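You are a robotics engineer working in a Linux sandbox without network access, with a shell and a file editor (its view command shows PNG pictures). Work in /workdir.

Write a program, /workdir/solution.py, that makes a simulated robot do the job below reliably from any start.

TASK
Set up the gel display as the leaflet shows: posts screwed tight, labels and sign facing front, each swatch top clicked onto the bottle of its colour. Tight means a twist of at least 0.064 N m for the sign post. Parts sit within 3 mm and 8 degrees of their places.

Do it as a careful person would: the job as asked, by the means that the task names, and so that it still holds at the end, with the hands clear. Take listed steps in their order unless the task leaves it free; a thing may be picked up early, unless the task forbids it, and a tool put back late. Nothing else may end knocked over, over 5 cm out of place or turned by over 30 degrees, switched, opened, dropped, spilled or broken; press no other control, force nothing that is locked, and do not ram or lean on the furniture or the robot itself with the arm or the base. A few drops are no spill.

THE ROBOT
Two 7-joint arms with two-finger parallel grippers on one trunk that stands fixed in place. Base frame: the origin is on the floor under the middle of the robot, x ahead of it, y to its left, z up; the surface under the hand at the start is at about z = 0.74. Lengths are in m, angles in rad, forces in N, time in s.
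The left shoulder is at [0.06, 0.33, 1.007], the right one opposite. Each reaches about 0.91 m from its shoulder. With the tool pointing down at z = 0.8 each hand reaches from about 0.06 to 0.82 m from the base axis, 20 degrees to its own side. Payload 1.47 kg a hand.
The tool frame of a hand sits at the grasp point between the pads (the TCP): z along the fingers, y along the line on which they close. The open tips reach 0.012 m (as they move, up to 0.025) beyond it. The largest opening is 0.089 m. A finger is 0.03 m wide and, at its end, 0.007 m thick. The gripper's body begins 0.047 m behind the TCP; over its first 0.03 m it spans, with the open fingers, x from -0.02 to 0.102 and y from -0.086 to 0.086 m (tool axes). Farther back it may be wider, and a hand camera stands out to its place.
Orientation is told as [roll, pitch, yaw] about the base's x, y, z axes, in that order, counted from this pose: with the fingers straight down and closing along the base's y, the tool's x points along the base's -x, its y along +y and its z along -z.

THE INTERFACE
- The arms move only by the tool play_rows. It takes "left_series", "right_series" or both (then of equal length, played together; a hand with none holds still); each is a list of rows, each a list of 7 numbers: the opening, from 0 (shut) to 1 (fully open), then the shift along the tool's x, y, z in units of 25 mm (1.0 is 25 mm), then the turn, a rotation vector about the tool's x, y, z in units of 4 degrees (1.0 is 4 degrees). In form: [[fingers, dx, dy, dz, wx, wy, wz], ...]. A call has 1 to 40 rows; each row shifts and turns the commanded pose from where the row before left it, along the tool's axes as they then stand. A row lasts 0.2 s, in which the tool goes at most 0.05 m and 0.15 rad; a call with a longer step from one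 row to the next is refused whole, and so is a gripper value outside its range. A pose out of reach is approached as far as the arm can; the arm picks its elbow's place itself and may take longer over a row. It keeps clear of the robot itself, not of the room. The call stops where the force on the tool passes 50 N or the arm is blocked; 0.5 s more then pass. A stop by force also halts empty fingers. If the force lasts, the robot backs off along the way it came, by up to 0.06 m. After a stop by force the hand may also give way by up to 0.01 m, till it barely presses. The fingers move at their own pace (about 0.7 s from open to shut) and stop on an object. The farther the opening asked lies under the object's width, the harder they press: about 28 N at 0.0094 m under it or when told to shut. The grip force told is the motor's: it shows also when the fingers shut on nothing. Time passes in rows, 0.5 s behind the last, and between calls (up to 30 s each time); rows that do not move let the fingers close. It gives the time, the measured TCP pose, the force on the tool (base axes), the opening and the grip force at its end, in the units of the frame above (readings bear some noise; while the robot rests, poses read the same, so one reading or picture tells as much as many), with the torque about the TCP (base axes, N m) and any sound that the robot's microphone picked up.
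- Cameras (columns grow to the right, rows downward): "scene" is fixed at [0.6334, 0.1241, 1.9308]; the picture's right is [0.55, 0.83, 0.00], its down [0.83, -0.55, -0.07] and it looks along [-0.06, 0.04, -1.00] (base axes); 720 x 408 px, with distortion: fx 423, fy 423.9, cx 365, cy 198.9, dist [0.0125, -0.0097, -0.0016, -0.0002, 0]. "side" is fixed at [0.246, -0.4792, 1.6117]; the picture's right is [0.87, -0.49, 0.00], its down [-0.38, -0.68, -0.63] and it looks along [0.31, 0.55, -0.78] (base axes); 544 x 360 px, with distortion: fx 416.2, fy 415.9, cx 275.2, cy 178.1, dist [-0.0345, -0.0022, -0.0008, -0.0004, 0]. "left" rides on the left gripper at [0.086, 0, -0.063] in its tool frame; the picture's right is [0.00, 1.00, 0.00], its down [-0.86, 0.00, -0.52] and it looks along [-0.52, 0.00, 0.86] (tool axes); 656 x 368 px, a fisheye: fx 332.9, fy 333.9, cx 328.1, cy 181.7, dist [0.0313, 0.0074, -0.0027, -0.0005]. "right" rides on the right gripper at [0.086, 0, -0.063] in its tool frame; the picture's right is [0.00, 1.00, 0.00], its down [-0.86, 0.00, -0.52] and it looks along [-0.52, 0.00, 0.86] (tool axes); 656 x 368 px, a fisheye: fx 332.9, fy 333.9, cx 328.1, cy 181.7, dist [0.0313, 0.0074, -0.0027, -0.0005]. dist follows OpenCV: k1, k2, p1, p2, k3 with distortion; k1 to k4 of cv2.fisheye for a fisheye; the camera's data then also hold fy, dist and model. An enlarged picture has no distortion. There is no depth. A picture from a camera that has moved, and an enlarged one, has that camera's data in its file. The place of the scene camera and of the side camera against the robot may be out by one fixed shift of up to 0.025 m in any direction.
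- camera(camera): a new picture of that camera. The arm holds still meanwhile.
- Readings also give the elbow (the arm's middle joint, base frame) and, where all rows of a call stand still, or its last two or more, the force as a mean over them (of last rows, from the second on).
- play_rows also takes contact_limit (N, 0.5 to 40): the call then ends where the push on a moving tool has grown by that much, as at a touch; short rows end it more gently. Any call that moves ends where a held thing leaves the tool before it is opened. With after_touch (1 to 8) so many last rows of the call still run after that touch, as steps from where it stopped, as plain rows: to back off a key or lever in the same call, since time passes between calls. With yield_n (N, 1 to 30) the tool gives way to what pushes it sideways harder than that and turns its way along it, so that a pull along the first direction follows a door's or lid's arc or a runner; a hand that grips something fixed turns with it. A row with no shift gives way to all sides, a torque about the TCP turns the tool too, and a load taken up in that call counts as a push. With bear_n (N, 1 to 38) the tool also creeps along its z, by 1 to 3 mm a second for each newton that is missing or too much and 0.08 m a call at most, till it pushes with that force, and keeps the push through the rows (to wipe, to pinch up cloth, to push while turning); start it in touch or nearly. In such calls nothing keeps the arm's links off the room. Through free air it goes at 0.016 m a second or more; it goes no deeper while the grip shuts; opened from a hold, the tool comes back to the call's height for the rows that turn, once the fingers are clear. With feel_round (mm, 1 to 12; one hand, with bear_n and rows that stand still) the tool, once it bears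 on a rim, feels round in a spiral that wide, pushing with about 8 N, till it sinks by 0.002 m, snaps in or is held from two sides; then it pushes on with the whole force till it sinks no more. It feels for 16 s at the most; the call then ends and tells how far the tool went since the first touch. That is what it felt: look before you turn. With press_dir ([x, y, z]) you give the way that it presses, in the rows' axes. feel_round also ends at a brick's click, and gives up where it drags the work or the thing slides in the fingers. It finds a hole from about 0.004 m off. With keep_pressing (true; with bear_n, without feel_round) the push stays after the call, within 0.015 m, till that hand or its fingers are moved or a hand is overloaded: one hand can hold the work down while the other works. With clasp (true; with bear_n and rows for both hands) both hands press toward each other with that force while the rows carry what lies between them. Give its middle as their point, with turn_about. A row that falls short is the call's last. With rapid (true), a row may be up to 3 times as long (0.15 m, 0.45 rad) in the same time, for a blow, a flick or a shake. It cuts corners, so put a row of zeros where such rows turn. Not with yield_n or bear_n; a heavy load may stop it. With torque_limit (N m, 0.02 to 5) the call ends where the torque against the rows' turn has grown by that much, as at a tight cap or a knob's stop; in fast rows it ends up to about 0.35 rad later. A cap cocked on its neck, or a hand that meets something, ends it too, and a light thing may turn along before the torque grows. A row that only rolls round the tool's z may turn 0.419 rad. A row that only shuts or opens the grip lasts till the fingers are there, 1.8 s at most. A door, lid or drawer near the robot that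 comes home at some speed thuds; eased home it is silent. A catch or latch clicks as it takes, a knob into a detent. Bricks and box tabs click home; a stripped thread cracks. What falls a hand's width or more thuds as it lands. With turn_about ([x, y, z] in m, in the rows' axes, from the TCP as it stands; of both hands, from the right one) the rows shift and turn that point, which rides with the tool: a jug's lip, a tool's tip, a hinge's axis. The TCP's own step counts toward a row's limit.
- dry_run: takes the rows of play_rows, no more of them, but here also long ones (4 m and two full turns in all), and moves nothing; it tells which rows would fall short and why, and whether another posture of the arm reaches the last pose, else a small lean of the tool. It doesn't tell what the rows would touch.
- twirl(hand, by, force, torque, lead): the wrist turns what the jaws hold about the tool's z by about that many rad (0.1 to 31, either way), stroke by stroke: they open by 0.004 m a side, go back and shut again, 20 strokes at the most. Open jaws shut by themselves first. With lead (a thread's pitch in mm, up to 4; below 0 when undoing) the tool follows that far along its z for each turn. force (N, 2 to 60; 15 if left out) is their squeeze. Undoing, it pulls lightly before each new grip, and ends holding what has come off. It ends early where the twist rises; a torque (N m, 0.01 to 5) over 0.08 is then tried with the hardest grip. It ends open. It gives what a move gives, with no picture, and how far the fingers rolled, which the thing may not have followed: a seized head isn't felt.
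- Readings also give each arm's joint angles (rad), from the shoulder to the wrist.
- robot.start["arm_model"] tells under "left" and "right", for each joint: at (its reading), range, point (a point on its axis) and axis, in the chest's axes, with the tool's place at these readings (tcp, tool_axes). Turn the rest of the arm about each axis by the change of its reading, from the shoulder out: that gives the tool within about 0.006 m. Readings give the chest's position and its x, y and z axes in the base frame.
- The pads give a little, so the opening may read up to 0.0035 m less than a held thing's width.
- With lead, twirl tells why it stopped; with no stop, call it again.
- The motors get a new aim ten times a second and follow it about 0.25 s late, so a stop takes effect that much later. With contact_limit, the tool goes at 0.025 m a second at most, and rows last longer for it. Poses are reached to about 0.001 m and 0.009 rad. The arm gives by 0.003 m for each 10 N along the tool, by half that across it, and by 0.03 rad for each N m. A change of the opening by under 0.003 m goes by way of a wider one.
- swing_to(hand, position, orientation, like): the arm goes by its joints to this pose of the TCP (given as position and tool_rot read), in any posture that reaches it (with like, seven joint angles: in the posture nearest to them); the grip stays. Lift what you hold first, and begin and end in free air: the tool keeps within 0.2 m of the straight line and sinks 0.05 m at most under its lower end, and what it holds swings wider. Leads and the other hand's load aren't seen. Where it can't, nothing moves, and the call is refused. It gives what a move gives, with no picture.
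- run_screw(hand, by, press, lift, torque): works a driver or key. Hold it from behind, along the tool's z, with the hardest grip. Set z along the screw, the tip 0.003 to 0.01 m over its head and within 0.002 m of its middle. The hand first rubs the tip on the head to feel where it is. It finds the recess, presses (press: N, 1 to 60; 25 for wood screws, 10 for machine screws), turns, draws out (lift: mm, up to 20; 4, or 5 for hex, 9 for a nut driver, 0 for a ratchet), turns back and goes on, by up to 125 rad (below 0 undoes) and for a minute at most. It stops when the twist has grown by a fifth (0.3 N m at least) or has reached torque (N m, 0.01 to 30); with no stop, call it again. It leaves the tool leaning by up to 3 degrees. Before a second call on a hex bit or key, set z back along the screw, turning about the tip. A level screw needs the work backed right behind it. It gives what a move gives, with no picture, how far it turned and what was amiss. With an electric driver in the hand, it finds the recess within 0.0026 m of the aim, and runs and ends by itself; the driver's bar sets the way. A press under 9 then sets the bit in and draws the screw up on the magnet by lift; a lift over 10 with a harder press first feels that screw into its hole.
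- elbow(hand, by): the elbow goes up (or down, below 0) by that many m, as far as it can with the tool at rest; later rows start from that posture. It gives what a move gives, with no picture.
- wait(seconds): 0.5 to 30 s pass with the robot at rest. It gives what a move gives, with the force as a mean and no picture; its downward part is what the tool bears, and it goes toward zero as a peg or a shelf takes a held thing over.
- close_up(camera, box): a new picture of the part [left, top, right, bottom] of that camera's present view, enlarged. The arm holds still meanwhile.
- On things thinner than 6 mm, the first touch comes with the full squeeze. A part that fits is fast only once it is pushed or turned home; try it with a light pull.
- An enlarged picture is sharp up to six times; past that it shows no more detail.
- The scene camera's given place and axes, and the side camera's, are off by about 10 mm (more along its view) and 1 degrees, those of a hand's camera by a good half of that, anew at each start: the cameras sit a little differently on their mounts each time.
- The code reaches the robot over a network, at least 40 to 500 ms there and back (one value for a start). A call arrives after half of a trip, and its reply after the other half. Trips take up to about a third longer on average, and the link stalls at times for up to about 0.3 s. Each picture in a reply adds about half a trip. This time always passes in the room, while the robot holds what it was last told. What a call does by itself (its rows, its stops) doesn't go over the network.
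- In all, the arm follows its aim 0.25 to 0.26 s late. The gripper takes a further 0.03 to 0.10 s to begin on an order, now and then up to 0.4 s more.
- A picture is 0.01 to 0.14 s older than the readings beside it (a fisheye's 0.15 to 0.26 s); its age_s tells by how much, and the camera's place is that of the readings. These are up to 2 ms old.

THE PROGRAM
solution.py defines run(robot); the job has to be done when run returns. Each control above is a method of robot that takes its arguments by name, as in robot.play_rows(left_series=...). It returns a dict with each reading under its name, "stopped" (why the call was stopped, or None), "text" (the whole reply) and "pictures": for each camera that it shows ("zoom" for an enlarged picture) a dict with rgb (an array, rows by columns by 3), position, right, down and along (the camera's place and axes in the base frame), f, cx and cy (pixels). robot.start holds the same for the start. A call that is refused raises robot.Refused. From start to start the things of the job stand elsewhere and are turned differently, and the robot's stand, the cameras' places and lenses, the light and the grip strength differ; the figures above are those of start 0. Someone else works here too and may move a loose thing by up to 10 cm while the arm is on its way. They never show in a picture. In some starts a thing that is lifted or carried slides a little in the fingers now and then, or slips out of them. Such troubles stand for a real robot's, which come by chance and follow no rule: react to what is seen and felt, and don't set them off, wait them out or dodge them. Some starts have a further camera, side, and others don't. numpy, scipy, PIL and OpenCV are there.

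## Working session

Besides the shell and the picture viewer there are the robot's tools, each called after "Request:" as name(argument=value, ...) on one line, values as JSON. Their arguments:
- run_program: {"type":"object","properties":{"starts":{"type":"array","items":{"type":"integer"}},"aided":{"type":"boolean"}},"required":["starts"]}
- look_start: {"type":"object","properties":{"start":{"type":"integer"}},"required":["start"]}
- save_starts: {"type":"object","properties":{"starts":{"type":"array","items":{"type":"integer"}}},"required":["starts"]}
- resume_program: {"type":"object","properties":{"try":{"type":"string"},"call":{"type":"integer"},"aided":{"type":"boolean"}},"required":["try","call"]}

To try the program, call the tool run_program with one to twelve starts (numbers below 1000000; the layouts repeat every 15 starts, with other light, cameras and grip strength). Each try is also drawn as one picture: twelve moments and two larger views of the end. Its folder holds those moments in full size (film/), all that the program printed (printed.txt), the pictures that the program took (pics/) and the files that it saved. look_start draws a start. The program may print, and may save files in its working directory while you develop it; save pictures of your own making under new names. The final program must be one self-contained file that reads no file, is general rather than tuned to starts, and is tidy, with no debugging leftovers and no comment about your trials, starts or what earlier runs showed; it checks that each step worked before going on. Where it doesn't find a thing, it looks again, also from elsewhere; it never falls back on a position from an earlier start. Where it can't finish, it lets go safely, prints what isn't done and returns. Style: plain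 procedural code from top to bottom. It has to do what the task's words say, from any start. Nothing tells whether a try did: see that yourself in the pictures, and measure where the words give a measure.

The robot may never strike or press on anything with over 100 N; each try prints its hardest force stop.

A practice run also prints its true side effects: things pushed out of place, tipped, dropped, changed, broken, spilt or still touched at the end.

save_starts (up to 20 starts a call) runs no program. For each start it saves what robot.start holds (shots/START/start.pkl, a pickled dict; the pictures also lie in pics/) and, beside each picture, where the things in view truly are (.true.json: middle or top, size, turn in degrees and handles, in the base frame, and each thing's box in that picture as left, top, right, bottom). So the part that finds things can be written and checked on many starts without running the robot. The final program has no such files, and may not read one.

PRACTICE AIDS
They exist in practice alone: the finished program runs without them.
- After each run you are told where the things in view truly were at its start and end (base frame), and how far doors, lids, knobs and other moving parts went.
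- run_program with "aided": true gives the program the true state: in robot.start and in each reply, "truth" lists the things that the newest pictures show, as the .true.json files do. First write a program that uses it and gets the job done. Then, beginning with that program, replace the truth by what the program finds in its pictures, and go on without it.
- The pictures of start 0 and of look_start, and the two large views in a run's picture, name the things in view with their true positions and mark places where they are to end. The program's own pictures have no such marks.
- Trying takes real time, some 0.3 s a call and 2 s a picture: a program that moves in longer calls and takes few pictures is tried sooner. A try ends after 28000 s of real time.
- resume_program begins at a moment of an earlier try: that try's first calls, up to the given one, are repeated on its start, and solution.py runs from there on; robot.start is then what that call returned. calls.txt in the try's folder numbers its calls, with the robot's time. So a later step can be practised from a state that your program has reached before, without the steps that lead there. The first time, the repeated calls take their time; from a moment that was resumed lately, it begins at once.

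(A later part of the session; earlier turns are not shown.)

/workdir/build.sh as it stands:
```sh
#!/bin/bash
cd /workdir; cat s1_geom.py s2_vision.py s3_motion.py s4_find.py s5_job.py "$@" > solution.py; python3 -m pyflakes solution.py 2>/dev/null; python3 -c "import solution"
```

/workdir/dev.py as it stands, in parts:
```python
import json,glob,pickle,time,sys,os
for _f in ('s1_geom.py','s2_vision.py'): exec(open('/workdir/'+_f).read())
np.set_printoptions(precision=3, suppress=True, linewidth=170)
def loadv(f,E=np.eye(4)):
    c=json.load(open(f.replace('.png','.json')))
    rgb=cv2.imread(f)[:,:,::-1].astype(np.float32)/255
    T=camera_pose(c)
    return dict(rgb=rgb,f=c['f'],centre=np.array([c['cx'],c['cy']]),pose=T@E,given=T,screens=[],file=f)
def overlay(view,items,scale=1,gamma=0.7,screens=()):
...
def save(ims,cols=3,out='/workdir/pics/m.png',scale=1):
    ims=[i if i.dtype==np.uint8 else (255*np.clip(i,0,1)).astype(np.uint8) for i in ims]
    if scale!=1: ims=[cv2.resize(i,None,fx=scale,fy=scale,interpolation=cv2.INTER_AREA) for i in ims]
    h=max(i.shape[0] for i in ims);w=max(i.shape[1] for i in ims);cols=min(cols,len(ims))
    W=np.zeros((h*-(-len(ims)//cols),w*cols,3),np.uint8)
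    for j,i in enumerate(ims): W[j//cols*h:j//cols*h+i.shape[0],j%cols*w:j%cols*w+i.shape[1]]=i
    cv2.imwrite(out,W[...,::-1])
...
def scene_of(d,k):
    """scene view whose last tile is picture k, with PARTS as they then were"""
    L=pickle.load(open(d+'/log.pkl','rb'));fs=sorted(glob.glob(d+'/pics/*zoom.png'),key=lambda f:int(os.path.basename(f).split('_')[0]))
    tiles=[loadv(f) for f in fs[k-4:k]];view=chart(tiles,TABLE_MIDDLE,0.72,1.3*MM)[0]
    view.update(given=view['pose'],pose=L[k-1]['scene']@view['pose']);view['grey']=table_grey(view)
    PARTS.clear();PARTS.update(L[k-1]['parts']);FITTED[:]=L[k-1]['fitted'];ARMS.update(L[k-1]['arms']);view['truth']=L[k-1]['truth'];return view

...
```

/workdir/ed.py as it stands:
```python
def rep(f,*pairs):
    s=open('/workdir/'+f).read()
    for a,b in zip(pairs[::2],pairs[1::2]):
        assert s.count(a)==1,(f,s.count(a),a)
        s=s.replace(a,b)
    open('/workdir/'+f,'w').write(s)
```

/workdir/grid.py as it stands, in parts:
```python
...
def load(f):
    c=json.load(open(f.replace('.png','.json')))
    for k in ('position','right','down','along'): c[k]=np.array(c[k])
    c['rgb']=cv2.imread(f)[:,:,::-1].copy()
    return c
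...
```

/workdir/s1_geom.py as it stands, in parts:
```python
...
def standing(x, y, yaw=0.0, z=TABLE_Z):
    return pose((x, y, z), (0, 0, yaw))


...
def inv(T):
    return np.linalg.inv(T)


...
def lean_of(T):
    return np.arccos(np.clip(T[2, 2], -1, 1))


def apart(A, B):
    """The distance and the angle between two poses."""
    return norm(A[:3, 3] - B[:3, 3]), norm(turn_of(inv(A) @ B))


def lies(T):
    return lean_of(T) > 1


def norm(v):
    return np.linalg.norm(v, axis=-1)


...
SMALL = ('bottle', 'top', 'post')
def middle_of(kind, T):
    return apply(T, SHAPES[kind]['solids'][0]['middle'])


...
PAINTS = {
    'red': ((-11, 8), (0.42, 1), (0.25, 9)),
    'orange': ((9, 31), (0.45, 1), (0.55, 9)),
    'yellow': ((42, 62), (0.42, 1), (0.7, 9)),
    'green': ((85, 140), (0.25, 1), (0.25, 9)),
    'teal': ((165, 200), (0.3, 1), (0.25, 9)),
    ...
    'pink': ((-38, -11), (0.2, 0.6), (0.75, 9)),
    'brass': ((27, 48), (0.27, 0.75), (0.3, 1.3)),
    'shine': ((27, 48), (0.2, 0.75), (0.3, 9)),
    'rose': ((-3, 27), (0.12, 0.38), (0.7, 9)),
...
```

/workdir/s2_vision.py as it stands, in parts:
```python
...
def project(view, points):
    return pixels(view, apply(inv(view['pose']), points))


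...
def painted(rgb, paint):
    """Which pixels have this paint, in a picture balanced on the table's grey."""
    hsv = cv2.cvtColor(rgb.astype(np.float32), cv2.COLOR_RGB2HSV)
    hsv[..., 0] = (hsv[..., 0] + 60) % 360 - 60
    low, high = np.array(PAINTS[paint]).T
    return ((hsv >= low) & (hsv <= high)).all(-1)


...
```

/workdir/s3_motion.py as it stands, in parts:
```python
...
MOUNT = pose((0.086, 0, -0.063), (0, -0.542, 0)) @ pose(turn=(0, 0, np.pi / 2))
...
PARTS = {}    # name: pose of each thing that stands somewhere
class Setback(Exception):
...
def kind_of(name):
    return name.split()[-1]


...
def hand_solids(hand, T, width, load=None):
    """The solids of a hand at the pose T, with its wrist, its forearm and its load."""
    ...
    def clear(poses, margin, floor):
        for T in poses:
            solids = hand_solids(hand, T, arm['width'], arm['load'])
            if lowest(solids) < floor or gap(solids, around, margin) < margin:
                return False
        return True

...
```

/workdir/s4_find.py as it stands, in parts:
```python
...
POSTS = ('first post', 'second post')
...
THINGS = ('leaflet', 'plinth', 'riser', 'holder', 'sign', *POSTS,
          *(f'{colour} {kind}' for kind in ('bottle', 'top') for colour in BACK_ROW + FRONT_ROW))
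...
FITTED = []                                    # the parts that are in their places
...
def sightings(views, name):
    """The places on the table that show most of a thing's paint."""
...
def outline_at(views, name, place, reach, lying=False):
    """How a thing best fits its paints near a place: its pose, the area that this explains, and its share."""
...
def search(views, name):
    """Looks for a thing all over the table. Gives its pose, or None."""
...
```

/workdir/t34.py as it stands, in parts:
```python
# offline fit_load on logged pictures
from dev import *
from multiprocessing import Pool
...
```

```bash
cd /workdir && sed -i 's/^from dev import \*/exec(open("dev.py").read())/' t34.py && export OMP_NUM_THREADS=1; time python3 t34.py 'runs/026_start*'
```

```text
295
100 111 purple bottle ['fit_load', 'seat'] 0.97 0.5 6.7 0.5 -6.2 0.0
100 116 pink bottle ['fit_load', 'seat'] 0.98 2.3 3.8 0.4 3.4 0.1
101 32 first post ['fit_load', 'seat'] 0.91 2.5 1.2 nan nan 0.1
101 46 riser ['fit_load', 'measure_load'] 0.65 1.5 1.1 nan nan 2.1
101 47 riser ['fit_load', 'measure_load'] 0.69 1.3 1.5 nan nan 1.8
101 58 red bottle ['fit_load', 'measure_load'] 0.95 17.9 4.4 -3.6 0.8 0.2
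101 59 red bottle ['fit_load', 'seat'] 1.0 0.4 3.7 -3.6 0.1 0.0
101 66 orange bottle ['fit_load', 'seat'] 0.9 1.3 5.7 0.4 6.0 0.0
101 109 blue bottle ['fit_load', 'measure_load'] 0.78 1.8 1.9 0.6 0.3 2.3
101 132 blue top ['fit_load', 'measure_load'] 0.91 0.8 4.1 nan nan 0.1
102 77 red top ['fit_load', 'measure_load'] 0.92 0.4 3.8 1.5 5.2 0.1
102 111 pink bottle ['fit_load', 'measure_load'] 0.92 3.9 1.8 -3.2 -1.5 0.1
102 112 pink bottle ['fit_load', 'seat'] 0.99 1.2 4.8 -3.2 1.4 0.1
102 140 sign ['fit_load', 'measure_load'] 0.87 4.1 2.2 nan nan 0.1
102 141 sign ['fit_load', 'seat'] 0.99 4.0 2.2 nan nan 0.5
103 62 green bottle ['fit_load', 'measure_load'] 0.99 1.1 2.6 -4.0 -1.7 0.0
103 63 green bottle ['fit_load', 'seat'] 0.99 0.6 2.6 -4.0 -1.5 0.1
103 68 red top ['fit_load', 'measure_load'] 0.93 6.2 0.6 -1.2 -0.9 0.1
103 97 purple bottle ['fit_load', 'measure_load'] 0.86 1.5 4.4 -4.2 -0.0 0.1
103 98 purple bottle ['fit_load', 'seat'] 0.92 1.2 4.4 -4.7 -0.4 0.1
103 129 sign ['fit_load', 'measure_load'] 0.99 2.3 0.9 nan nan 0.1
104 62 red bottle ['fit_load', 'measure_load'] 0.93 2.7 9.2 -10.5 -1.4 0.1
104 63 red bottle ['fit_load', 'seat'] 0.92 1.8 9.7 -9.2 0.4 0.1
104 79 green bottle ['fit_load', 'measure_load'] 0.97 3.6 3.9 -0.3 -1.5 0.1
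104 80 green bottle ['fit_load', 'seat'] 0.96 7.2 7.4 -0.7 -0.7 0.1
104 82 green bottle ['fit_load', 'measure_load'] 0.97 5.9 6.6 -5.2 -2.9 0.1
104 83 green bottle ['fit_load', 'seat'] 0.99 0.9 3.7 -5.6 -1.9 0.1
104 117 orange top ['fit_load', 'measure_load'] 0.88 9.4 14.6 -11.4 3.2 0.1
104 157 teal top ['fit_load', 'measure_load'] 0.91 4.6 3.2 nan nan 0.1
104 181 purple top ['fit_load', 'measure_load'] 0.92 3.5 14.5 nan nan 0.1
105 81 red top ['fit_load', 'measure_load'] 0.9 1.0 16.4 15.0 -1.4 0.0
105 95 yellow top ['fit_load', 'measure_load'] 0.94 1.3 4.4 2.6 -1.4 0.0
105 110 blue bottle ['fit_load', 'measure_load'] 0.93 1.3 4.1 0.6 4.5 0.0
105 121 pink bottle ['fit_load', 'seat'] 1.0 0.3 3.8 0.3 4.1 0.0
105 141 pink top ['fit_load', 'measure_load'] 0.95 4.2 2.5 nan nan 0.0
105 145 sign ['fit_load', 'measure_load'] 0.99 4.7 2.3 nan nan 0.0
105 147 sign ['fit_load', 'measure_load'] 0.97 2.9 2.0 nan nan 0.1
106 30 first post ['fit_load', 'measure_load'] 0.98 32.1 1.6 nan nan 0.3
106 185 blue top ['fit_load', 'measure_load'] 0.94 3.1 1.2 nan nan 0.1
107 27 first post ['fit_load', 'measure_load'] 0.9 2.7 0.6 nan nan 0.1
107 58 orange bottle ['fit_load', 'seat'] 0.99 1.3 5.1 0.9 -4.1 0.0
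107 69 green bottle ['fit_load', 'measure_load'] 0.99 2.4 2.4 -1.8 0.3 0.0
107 75 red top ['fit_load', 'measure_load'] 0.89 0.5 15.1 13.0 -2.1 0.0
107 103 blue bottle ['fit_load', 'measure_load'] 0.96 0.5 4.9 5.8 0.9 0.1
107 104 blue bottle ['fit_load', 'seat'] 0.99 0.5 5.1 6.3 1.3 0.1
107 110 purple bottle ['fit_load', 'measure_load'] 0.95 5.7 1.1 -0.4 -0.2 0.1
107 142 sign ['fit_load', 'measure_load'] 0.97 4.9 1.2 nan nan 0.1
107 143 sign ['fit_load', 'seat'] 0.97 3.1 4.2 nan nan 0.6
bottle 132 [2.037 1.547] [10.5  6.2]
top 25 [4.716 1.665] [15.   5.2]
real	0m19.749s
user	0m35.501s
sys	0m0.439s
```

```bash
cd /workdir && export OMP_NUM_THREADS=1; cat > t35.py <<'EOF'
exec(open("dev.py").read())
v=scene_of('runs/026_start106',59)
print({n:np.round(T[:3,3],3) for n,T in PARTS.items() if 'post' in n}, FITTED)
print({k:t['centre'] for k,t in v['truth'].items() if 'post' in k})
for n in POSTS: PARTS.pop(n,None)
for n in POSTS:
    print(sightings([v],n))
    T=search([v],n); print(n, None if T is None else (T[:3,3],np.degrees(lean_of(T))))
    if T is not None: PARTS[n]=T
save([v['rgb']**.7],1,scale=.9)
EOF
python3 t35.py; grep -n "SETBACK\|found" runs/026_start106/debug.txt | cut -c1-150
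```

```text
{'second post': array([ 0.376, -0.262,  0.747]), 'first post': array([0.607, 0.001, 0.762])} ['first post']
{'sign post0': [0.607, 0.002, 0.842], 'sign post1': [0.37, -0.259, 0.819]}
[array([0.735, 0.323, 0.74 ]), array([0.63 , 0.002, 0.74 ]), array([ 0.372, -0.28 ,  0.74 ]), array([ 0.696, -0.019,  0.74 ]), array([0.564, 0.023, 0.74 ])]
first post (array([0.608, 0.002, 0.762]), np.float64(0.0))
[array([0.735, 0.323, 0.74 ]), array([ 0.372, -0.28 ,  0.74 ]), array([ 0.708, -0.022,  0.74 ]), array([ 0.429, -0.013,  0.74 ]), array([0.549, 0.026, 0.74 ])]
second post None
3:  10   12.3 found missing [] (691.4 204.5 740.0 y178.9 l0.0)
4:  12   27.1 found missing [] (675.4 194.9 740.0 y178.2 l0.0)
6:  12   27.1 found missing [] (675.4 194.9 740.0 y178.2 l0.0)
14:  36  130.3 found missing [] (679.5 197.5 740.0 y178.0 l0.0)
40:  79  274.1 found missing [] (484.2 24.8 740.0 y-161.9 l0.0)
51:  91  325.1 SETBACK the right hand did not get to its place travel<seat<fetch<install<work<carry_on<traced<attempt<attempt
65: 115  376.7 found missing ['second post'] (484.1 24.5 740.0 y-161.9 l0.0)
66: 119  409.2 found missing ['second post'] (484.1 24.5 740.0 y-161.9 l0.0)
67: 122  425.1 found missing ['second post'] (484.1 24.5 740.0 y-161.9 l0.0)
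68: 124  433.8 found missing ['second post'] (484.1 24.5 740.0 y-161.9 l0.0)
69: 126  438.4 found missing ['second post'] (484.1 24.5 740.0 y-161.9 l0.0)
70: 128  443.8 found missing ['second post'] (484.1 24.5 740.0 y-161.9 l0.0)
71: 131  461.7 found missing [] (484.1 24.5 740.0 y-161.9 l0.0)
111: 175  646.0 SETBACK the second post is not where it was seen inspect<fetch<install<work<carry_on<traced<attempt<attempt
120: 192  679.5 found missing ['second post'] (484.0 25.0 740.0 y-161.9 l0.0)
122: 197  709.8 found missing [] (484.0 25.0 740.0 y-161.9 l0.0)
136: 205  733.6 SETBACK the second post is not where it was seen inspect<fetch<install<work<carry_on<traced<attempt<attempt
147: 223  764.8 found missing ['second post'] (484.0 24.8 740.0 y-161.9 l0.0)
148: 227  794.7 found missing [] (484.0 24.8 740.0 y-161.9 l0.0)
279: 396 1272.5 SETBACK the red top has moved close_on<take_hold<pick_up<fetch<install<work<carry_on<traced<attempt
288: 413 1307.5 found missing [] (484.0 24.9 740.0 y-161.9 l0.0)
351: 494 1530.5 SETBACK the right hand was stopped: stopped in row 7 (right hand): the held thing left the tool; the commanded pose is now the measure
361: 512 1564.1 found missing [] (483.8 24.5 740.0 y-161.9 l0.0)
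536: 749 2176.7 SETBACK the last look shows that not all sits well work<carry_on<traced<attempt<attempt
543: 764 2207.3 found missing [] (483.8 24.7 740.0 y-161.9 l0.0)
547: 766 2219.1 SETBACK no grip was found for the first post at its place grip_in_place<adjust<install<work<carry_on<traced<attempt<attempt
554: 779 2238.5 found missing [] (484.0 24.5 740.0 y-161.9 l0.0)
558: 781 2250.2 SETBACK no grip was found for the first post at its place grip_in_place<adjust<install<work<carry_on<traced<attempt<attempt
564: 794 2269.6 found missing [] (483.7 24.5 740.0 y-161.8 l0.0)
568: 796 2282.4 SETBACK no grip was found for the first post at its place grip_in_place<adjust<install<work<carry_on<traced<attempt<attempt
574: 809 2301.4 found missing [] (483.7 24.5 740.0 y-161.9 l0.0)
578: 811 2314.5 SETBACK no grip was found for the first post at its place grip_in_place<adjust<install<work<carry_on<traced<attempt<attempt
584: 824 2333.8 found missing [] (483.9 24.6 740.0 y-161.8 l0.0)
588: 826 2346.4 SETBACK no grip was found for the first post at its place grip_in_place<adjust<install<work<carry_on<traced<attempt<attempt
594: 839 2365.7 found missing [] (483.7 24.8 740.0 y-161.8 l0.0)
598: 841 2378.5 SETBACK no grip was found for the first post at its place grip_in_place<adjust<install<work<carry_on<traced<attempt<attempt
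```

```bash
cd /workdir && export OMP_NUM_THREADS=1; cat > t35.py <<'EOF'
exec(open("dev.py").read())
v=scene_of('runs/026_start106',59)
PARTS.pop('second post')
n='second post'
for p in sightings([v],n):
    print(p,[np.round(outline_at([v],n,p,.03,ly)[1:],4) for ly in (0,1)])
c=project(v,np.array([.37,-.259,.8])).astype(int)
im=v['rgb'][c[1]-70:c[1]+70,c[0]-70:c[0]+70]
rgb=im/v['grey']
ms=[painted(rgb,'brass'),painted(rgb,'shine')]
T=standing(.37,-.259)
o=overlay(v,[('post',T)])[c[1]-70:c[1]+70,c[0]-70:c[0]+70]
save([cv2.resize(x,None,fx=3,fy=3,interpolation=cv2.INTER_NEAREST) for x in [im**.7,o]+[np.repeat(m[...,None],3,2).astype('f4') for m in ms]],4)
hsv=cv2.cvtColor(rgb.astype('f4'),cv2.COLOR_RGB2HSV);print(hsv[70,55:85:2])
EOF
python3 t35.py
```

```text
[0.735 0.323 0.74 ] [array([-0.   , -0.206]), array([-0.001, -0.418])]
[ 0.372 -0.28   0.74 ] [array([0.   , 0.086]), array([-0.002, -0.671])]
[ 0.708 -0.022  0.74 ] [array([-0.001, -0.754]), array([-0.001, -0.533])]
[ 0.429 -0.013  0.74 ] [array([-0.   , -0.356]), array([-0.002, -0.894])]
[0.549 0.026 0.74 ] [array([-0.   , -0.616]), array([-0.002, -0.685])]
[[209.995   0.015   0.862]
 [217.125   0.018   0.842]
 [164.45    0.016   0.831]
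 [185.472   0.014   0.812]
 [206.306   0.014   0.8  ]
 [ 37.493   0.072   0.799]
 [ 38.629   0.206   0.718]
 [ 39.527   0.273   0.712]
 [ 38.86    0.279   0.717]
 [ 39.853   0.256   0.715]
 [ 39.365   0.18    0.719]
 [ 22.046   0.039   0.816]
 [114.955   0.006   0.842]
 [124.302   0.014   0.87 ]
 [135.773   0.016   0.879]]
```

View /workdir/pics/m.png

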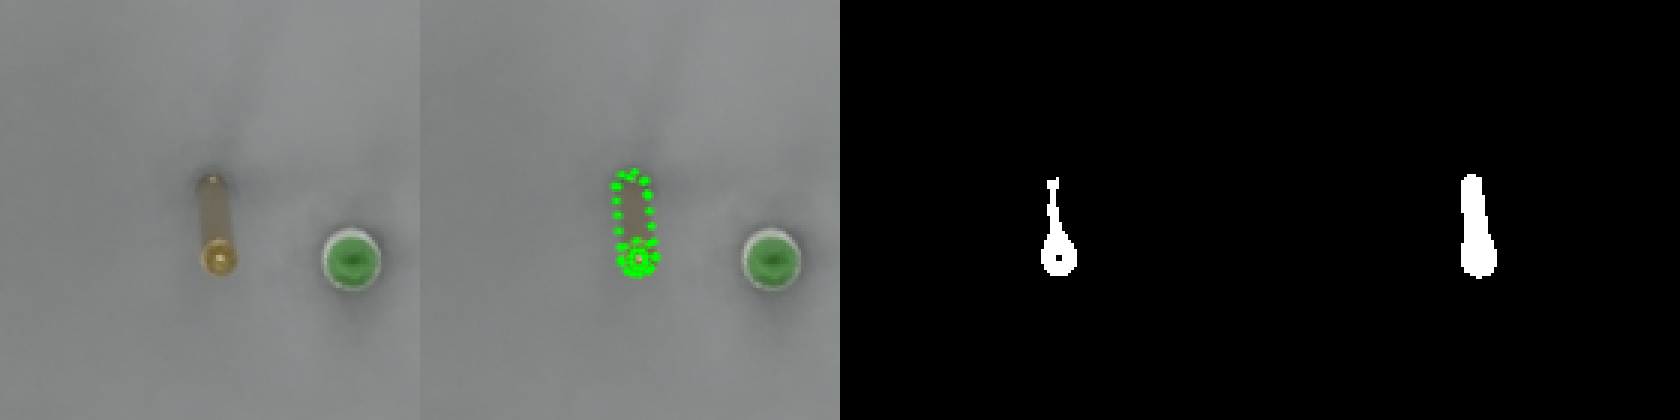

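```bash
cd /workdir && export OMP_NUM_THREADS=1; cat > t36.py <<'EOF'
exec(open("dev.py").read())
from multiprocessing import Pool
def one(d):
    out=[]
    L=pickle.load(open(d+'/log.pkl','rb'))
    ks=[k+1 for k,l in enumerate(L) if l['camera']=='scene' and (k+1==len(L) or L[k+1]['camera']!='scene')]
    for k in ks[:5]:
      for th in (.27,.22,.18):
        PAINTS['brass']=((27,48),(th,.75),(.3,1.3)); PAINTS['shine']=((27,48),(min(th,.2),.75),(.3,9))
        v=scene_of(d,k)
        if k==4: v['pose']=L[15]['scene']@v['given'];PARTS.update(L[15]['parts'])
        tr=[np.array(t['centre']) for n,t in v['truth'].items() if 'post' in n]
        if all(n in FITTED for n in POSTS): continue
        for n in POSTS:
            if n not in FITTED: PARTS.pop(n,None)
        n='second post';r=[]
        for p in sightings([v],n):
            T,a,s=outline_at([v],n,p,.03);e=min(norm((t-T[:3,3])[:2]) for t in tr)
            r.append((f'[{s:.2f} {e*1e3:.0f}]' if e<.02 else f'{s:.2f}'))
        out.append(f'{d[-3:]} {k} {th} '+' '.join(r))
    return out
with Pool(2) as p:
    for o in p.imap(one,sorted(glob.glob('runs/026_start*'))): print('\n'.join(o))
EOF
time python3 t36.py
```

```text
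100 4 0.27 [0.72 3] [0.68 4] -0.09 [0.69 3] -0.38
100 4 0.22 [0.79 3] [0.80 3] -0.09 -0.38 [0.76 3]
100 4 0.18 [0.84 3] [0.85 3] -0.10 -0.38 [0.85 3]
100 24 0.27 [0.74 3] [0.67 4] -0.06 -0.32 [0.68 3]
100 24 0.22 [0.80 3] [0.77 3] -0.06 [0.79 3] -0.38
100 24 0.18 [0.84 3] [0.83 3] -0.05 [0.84 3] -0.38
101 4 0.27 -0.17 [0.52 1] [0.45 2] -0.53 -0.47
101 4 0.22 -0.15 [0.66 1] [0.58 2] -0.49 -0.49
101 4 0.18 [0.73 1] -0.15 [0.66 2] -0.48 -0.41
101 24 0.27 0.16 [0.54 1] [0.50 2] -0.50 -0.50
101 24 0.22 0.16 [0.66 1] [0.60 2] -0.49 -0.66
101 24 0.18 0.19 [0.75 1] [0.68 2] -0.44 -0.45
102 4 0.27 [0.68 3] [0.62 4] -0.10 -0.07 [0.63 3]
102 4 0.22 [0.75 3] [0.71 4] -0.10 -0.07 [0.71 4]
102 4 0.18 [0.77 1] [0.74 2] -0.30 -0.08 [0.74 1]
102 20 0.27 [0.67 1] [0.60 4] -0.10 -0.02 [0.62 3]
102 20 0.22 [0.75 1] [0.70 4] -0.30 [0.71 3] -0.07
102 20 0.18 [0.78 3] [0.74 2] -0.33 -0.08 [0.75 1]
102 148 0.27 [0.36 1] 0.03
102 148 0.22 [0.48 0] 0.03
102 148 0.18 [0.51 0] -0.06 -0.08
102 154 0.27 [0.36 1] [0.24 2] 0.03
102 154 0.22 [0.48 0] [0.39 1] 0.03
102 154 0.18 [0.52 0] [0.50 2] -0.05 -0.06
102 160 0.27 [0.36 1] [0.25 1] 0.04
102 160 0.22 [0.47 0] [0.40 1] 0.04
102 160 0.18 [0.51 0] [0.52 2] 0.04 -0.48 0.11
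103 4 0.27 [0.62 1] [0.59 1] -0.49 0.08 [0.63 1]
103 4 0.22 [0.66 1] [0.64 2] -0.47 0.06 [0.68 1]
103 4 0.18 [0.66 1] [0.66 1] -0.46 0.01 [0.67 1]
104 4 0.27 [0.68 4] [0.56 3] -0.42 0.16 [0.59 4]
104 4 0.22 [0.68 4] [0.65 3] -0.34 0.07 [0.66 4]
104 4 0.18 [0.67 4] [0.66 1] -0.26 0.06 [0.69 4]
104 20 0.27 [0.69 4] [0.58 3] -0.43 0.09 [0.58 4]
104 20 0.22 [0.69 6] [0.64 3] -0.36 0.07 [0.65 4]
104 20 0.18 [0.67 6] [0.66 1] -0.28 0.06 [0.68 4]
105 4 0.27 [0.56 2] [0.57 1] -0.62 [0.55 1] [0.56 1]
105 4 0.22 [0.61 0] [0.61 1] -0.56 [0.60 1] 0.30
105 4 0.18 [0.63 1] [0.63 1] -0.54 [0.64 1] 0.30
105 27 0.27 [0.56 1] [0.56 1] -0.60 [0.54 1] [0.56 1]
105 27 0.22 [0.61 0] [0.61 1] -0.53 [0.60 1] 0.30
105 27 0.18 [0.64 0] [0.63 1] -0.51 [0.63 1] [0.65 1]
106 4 0.27 -0.26 [0.48 3] [0.42 2] -0.74 -0.92
106 4 0.22 [0.58 3] -0.22 [0.52 2] -0.73 -0.80
106 4 0.18 -0.19 [0.66 3] [0.61 2] -0.70 [0.68 1]
106 24 0.27 -0.22 [0.48 3] [0.41 2] -0.34 -0.73
106 24 0.22 [0.57 3] -0.20 [0.52 2] -0.72 -0.34
106 24 0.18 -0.18 [0.66 3] [0.61 2] -0.70 [0.68 1]
106 34 0.27 -0.23 [0.42 2] [0.06 2] -0.35 -0.74
106 34 0.22 -0.20 [0.52 2] [0.38 2] -0.72 -0.35
106 34 0.18 -0.18 [0.62 2] [0.55 2] -0.71 -0.30
106 59 0.27 -0.21 [0.09 2] -0.75 -0.36 -0.62
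106 59 0.22 -0.18 [0.42 2] -0.74 -0.36 -0.62
106 59 0.18 -0.16 [0.58 2] -0.72 -0.57 -0.30
106 71 0.27 -0.21 [0.08 2] -0.73 -0.34 -0.91
106 71 0.22 -0.18 [0.39 2] -0.72 -0.35 -0.62
106 71 0.18 -0.15 [0.56 2] -0.70 -0.57 -0.29
107 4 0.27 -0.38 [0.47 6] [0.45 5] -0.74 -0.81
107 4 0.22 -0.37 [0.56 4] [0.55 4] -0.72 -0.81
107 4 0.18 -0.36 [0.60 5] [0.62 4] -0.68 -0.80
107 20 0.27 -0.36 [0.49 4] [0.47 3] -0.80 -0.70
107 20 0.22 -0.36 [0.57 4] [0.58 3] -0.78 -0.70
107 20 0.18 -0.34 [0.63 3] [0.63 3] -0.78 -0.68
107 150 0.27 [0.44 10] [0.20 5] -0.34
107 150 0.22 [0.51 9] [0.27 4] [-0.12 15] [0.47 6] 0.39
107 150 0.18 [0.53 8] [0.30 4] [-0.10 15] [0.52 6] 0.39
107 156 0.27 [0.45 16] [0.21 5] -0.34
107 156 0.22 [0.51 9] [0.28 4] [-0.11 15] [0.48 6] 0.39
107 156 0.18 [0.53 8] [0.31 4] [-0.09 15] [0.53 6] 0.39
107 162 0.27 [0.45 17] [0.18 6] -0.34
107 162 0.22 [0.51 9] [0.26 4] [-0.12 15] [0.48 6] 0.39
107 162 0.18 [0.53 8] [0.29 4] [-0.09 15] [0.52 6] 0.39
real	1m8.212s
user	1m58.950s
sys	0m7.297s
```

```bash
cd /workdir && export OMP_NUM_THREADS=1; python3 - <<'EOF'
from ed import rep
rep('s1_geom.py',"""    'brass': ((27, 48), (0.27, 0.75), (0.3, 1.3)),
    'shine': ((27, 48), (0.2, 0.75), (0.3, 9)),""","""    'brass': ((27, 48), (0.19, 0.75), (0.3, 1.3)),
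    'shine': ((27, 48), (0.19, 0.75), (0.3, 9)),""")
EOF
cat > t29.py <<'EOF'
exec(open("dev.py").read())
from multiprocessing import Pool
def one(d):
    S={k:[] for k in SMALL};N={k:[] for k in SMALL}
    L=pickle.load(open(d+'/log.pkl','rb'));fs=sorted(glob.glob(d+'/pics/*zoom.png'),key=lambda f:int(os.path.basename(f).split('_')[0]))
    v=scene_of(d,4); v['pose']=L[15]['scene']@v['given']; ref=L[15]['parts']; PARTS.clear(); PARTS['plinth']=ref['plinth']
    for n in THINGS:
        if n=='plinth': continue
        T=search([v],n)
        if T is None or apart(T,ref[n])[0]>.004: print(d,n,T is not None and apart(T,ref[n]))
        PARTS[n]=ref[n]
        if kind_of(n) in SMALL: S[kind_of(n)].append(outline_at([v],n,middle_of(kind_of(n),ref[n]),.025)[2])
    for k,l in enumerate(L):
        if 'inspect' in l['chain'] and l['fits'] and l['fits'][0][0] in SMALL and not ('inspect' in L[k-1]['chain']):
            kind,T=l['fits'][-1]; n=min((m for m in l['parts'] if kind_of(m)==kind),key=lambda m:apart(l['parts'][m],T)[0])
            if k+1<len(L) and L[k+1]['camera']=='scene' or lies(T): continue
            a=l['arms'][l['camera']];w=loadv(fs[k]);w['pose']=w['given']@a['error'];w['screens']=hand_solids(l['camera'],w['given']@inv(MOUNT),a['width'])[2:];w['grey']=a['grey']
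            PARTS.clear();PARTS.update(l['parts']);p=middle_of(kind,PARTS[n])
            up=outline_at([w],n,p,.025);ly=outline_at([w],n,p,.025,True)
            N[kind].append((up[2],ly[1]/up[1],apart(up[0],T)[0]*1e3))
            if up[2]<.2 or ly[1]/up[1]>.8: print(d,k+1,n,up[1:],ly[1:])
    return S,N
with Pool(2) as p: R=p.map(one,sorted(glob.glob(sys.argv[1])))
for k in SMALL:
    S=sum((r[0][k] for r in R),[]);n=np.array(sum((r[1][k] for r in R),[]))
    print('scene',k,np.sort(S)[:5],np.median(S));print('near',k,len(n),np.sort(n[:,0])[:5],'ratio',np.sort(n[:,1])[-5:],'d',np.sort(n[:,2])[-3:])
EOF
time python3 t29.py 'runs/026_start*'
```

```text
runs/026_start102 64 yellow bottle (0.000539, np.float64(0.196071298654056)) (6.5e-05, np.float64(0.02832244008714597))
runs/026_start102 121 blue top (0.00034079998779296876, np.float64(0.32800768796243385)) (0.0002773999633789062, np.float64(0.2944797912727243))multiprocessing.pool.RemoteTraceback: 
"""
Traceback (most recent call last):
  File "/workdir/t29.py", line 20, in one
    N[kind].append((up[2],ly[1]/up[1],apart(up[0],T)[0]*1e3))
                          ~~~~~^~~~~~
ZeroDivisionError: float division by zero
"""

The above exception was the direct cause of the following exception:

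Traceback (most recent call last):
  File "/workdir/t29.py", line 23, in <module>
    with Pool(2) as p: R=p.map(one,sorted(glob.glob(sys.argv[1])))
                         ~~~~~^^^^^^^^^^^^^^^^^^^^^^^^^^^^^^^^^^^^
ZeroDivisionError: float division by zero

real	2m23.073s
user	4m17.008s
sys	0m1.774s
```

```bash
cd /workdir && export OMP_NUM_THREADS=1; sed -i 's|ly\[1\]/up\[1\]|ly[1]/(up[1]+1e-9)|g' t29.py; time python3 t29.py 'runs/026_start10[3-7]'
```

```text
runs/026_start106 64 second post (0.0, np.float64(0.0)) (-0.00046899999999999996, np.float64(-0.19533527696793002))
scene bottle [0.229 0.268 0.27  0.302 0.305] 0.4152006180058422
near bottle 41 [0.525 0.559 0.562 0.576 0.578] ratio [0.471 0.476 0.477 0.52  0.629] d [1.995 2.199 2.838]
scene top [0.247 0.312 0.323 0.343 0.388] 0.512523525419281
near top 47 [0.329 0.357 0.363 0.385 0.401] ratio [0.716 0.72  0.735 0.74  0.79 ] d [1.032 1.334 1.402]
scene post [0.596 0.609 0.612 0.624 0.632] 0.6347428551675265
near post 12 [0.    0.551 0.559 0.589 0.613] ratio [0.309 0.319 0.354 0.386 0.505] d [ 2.408  8.995 87.899]
real	1m42.235s
user	3m2.854s
sys	0m1.174s
```

```bash
cd /workdir && export OMP_NUM_THREADS=1; ./build.sh dbg.py
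```

```text
(no output)
```

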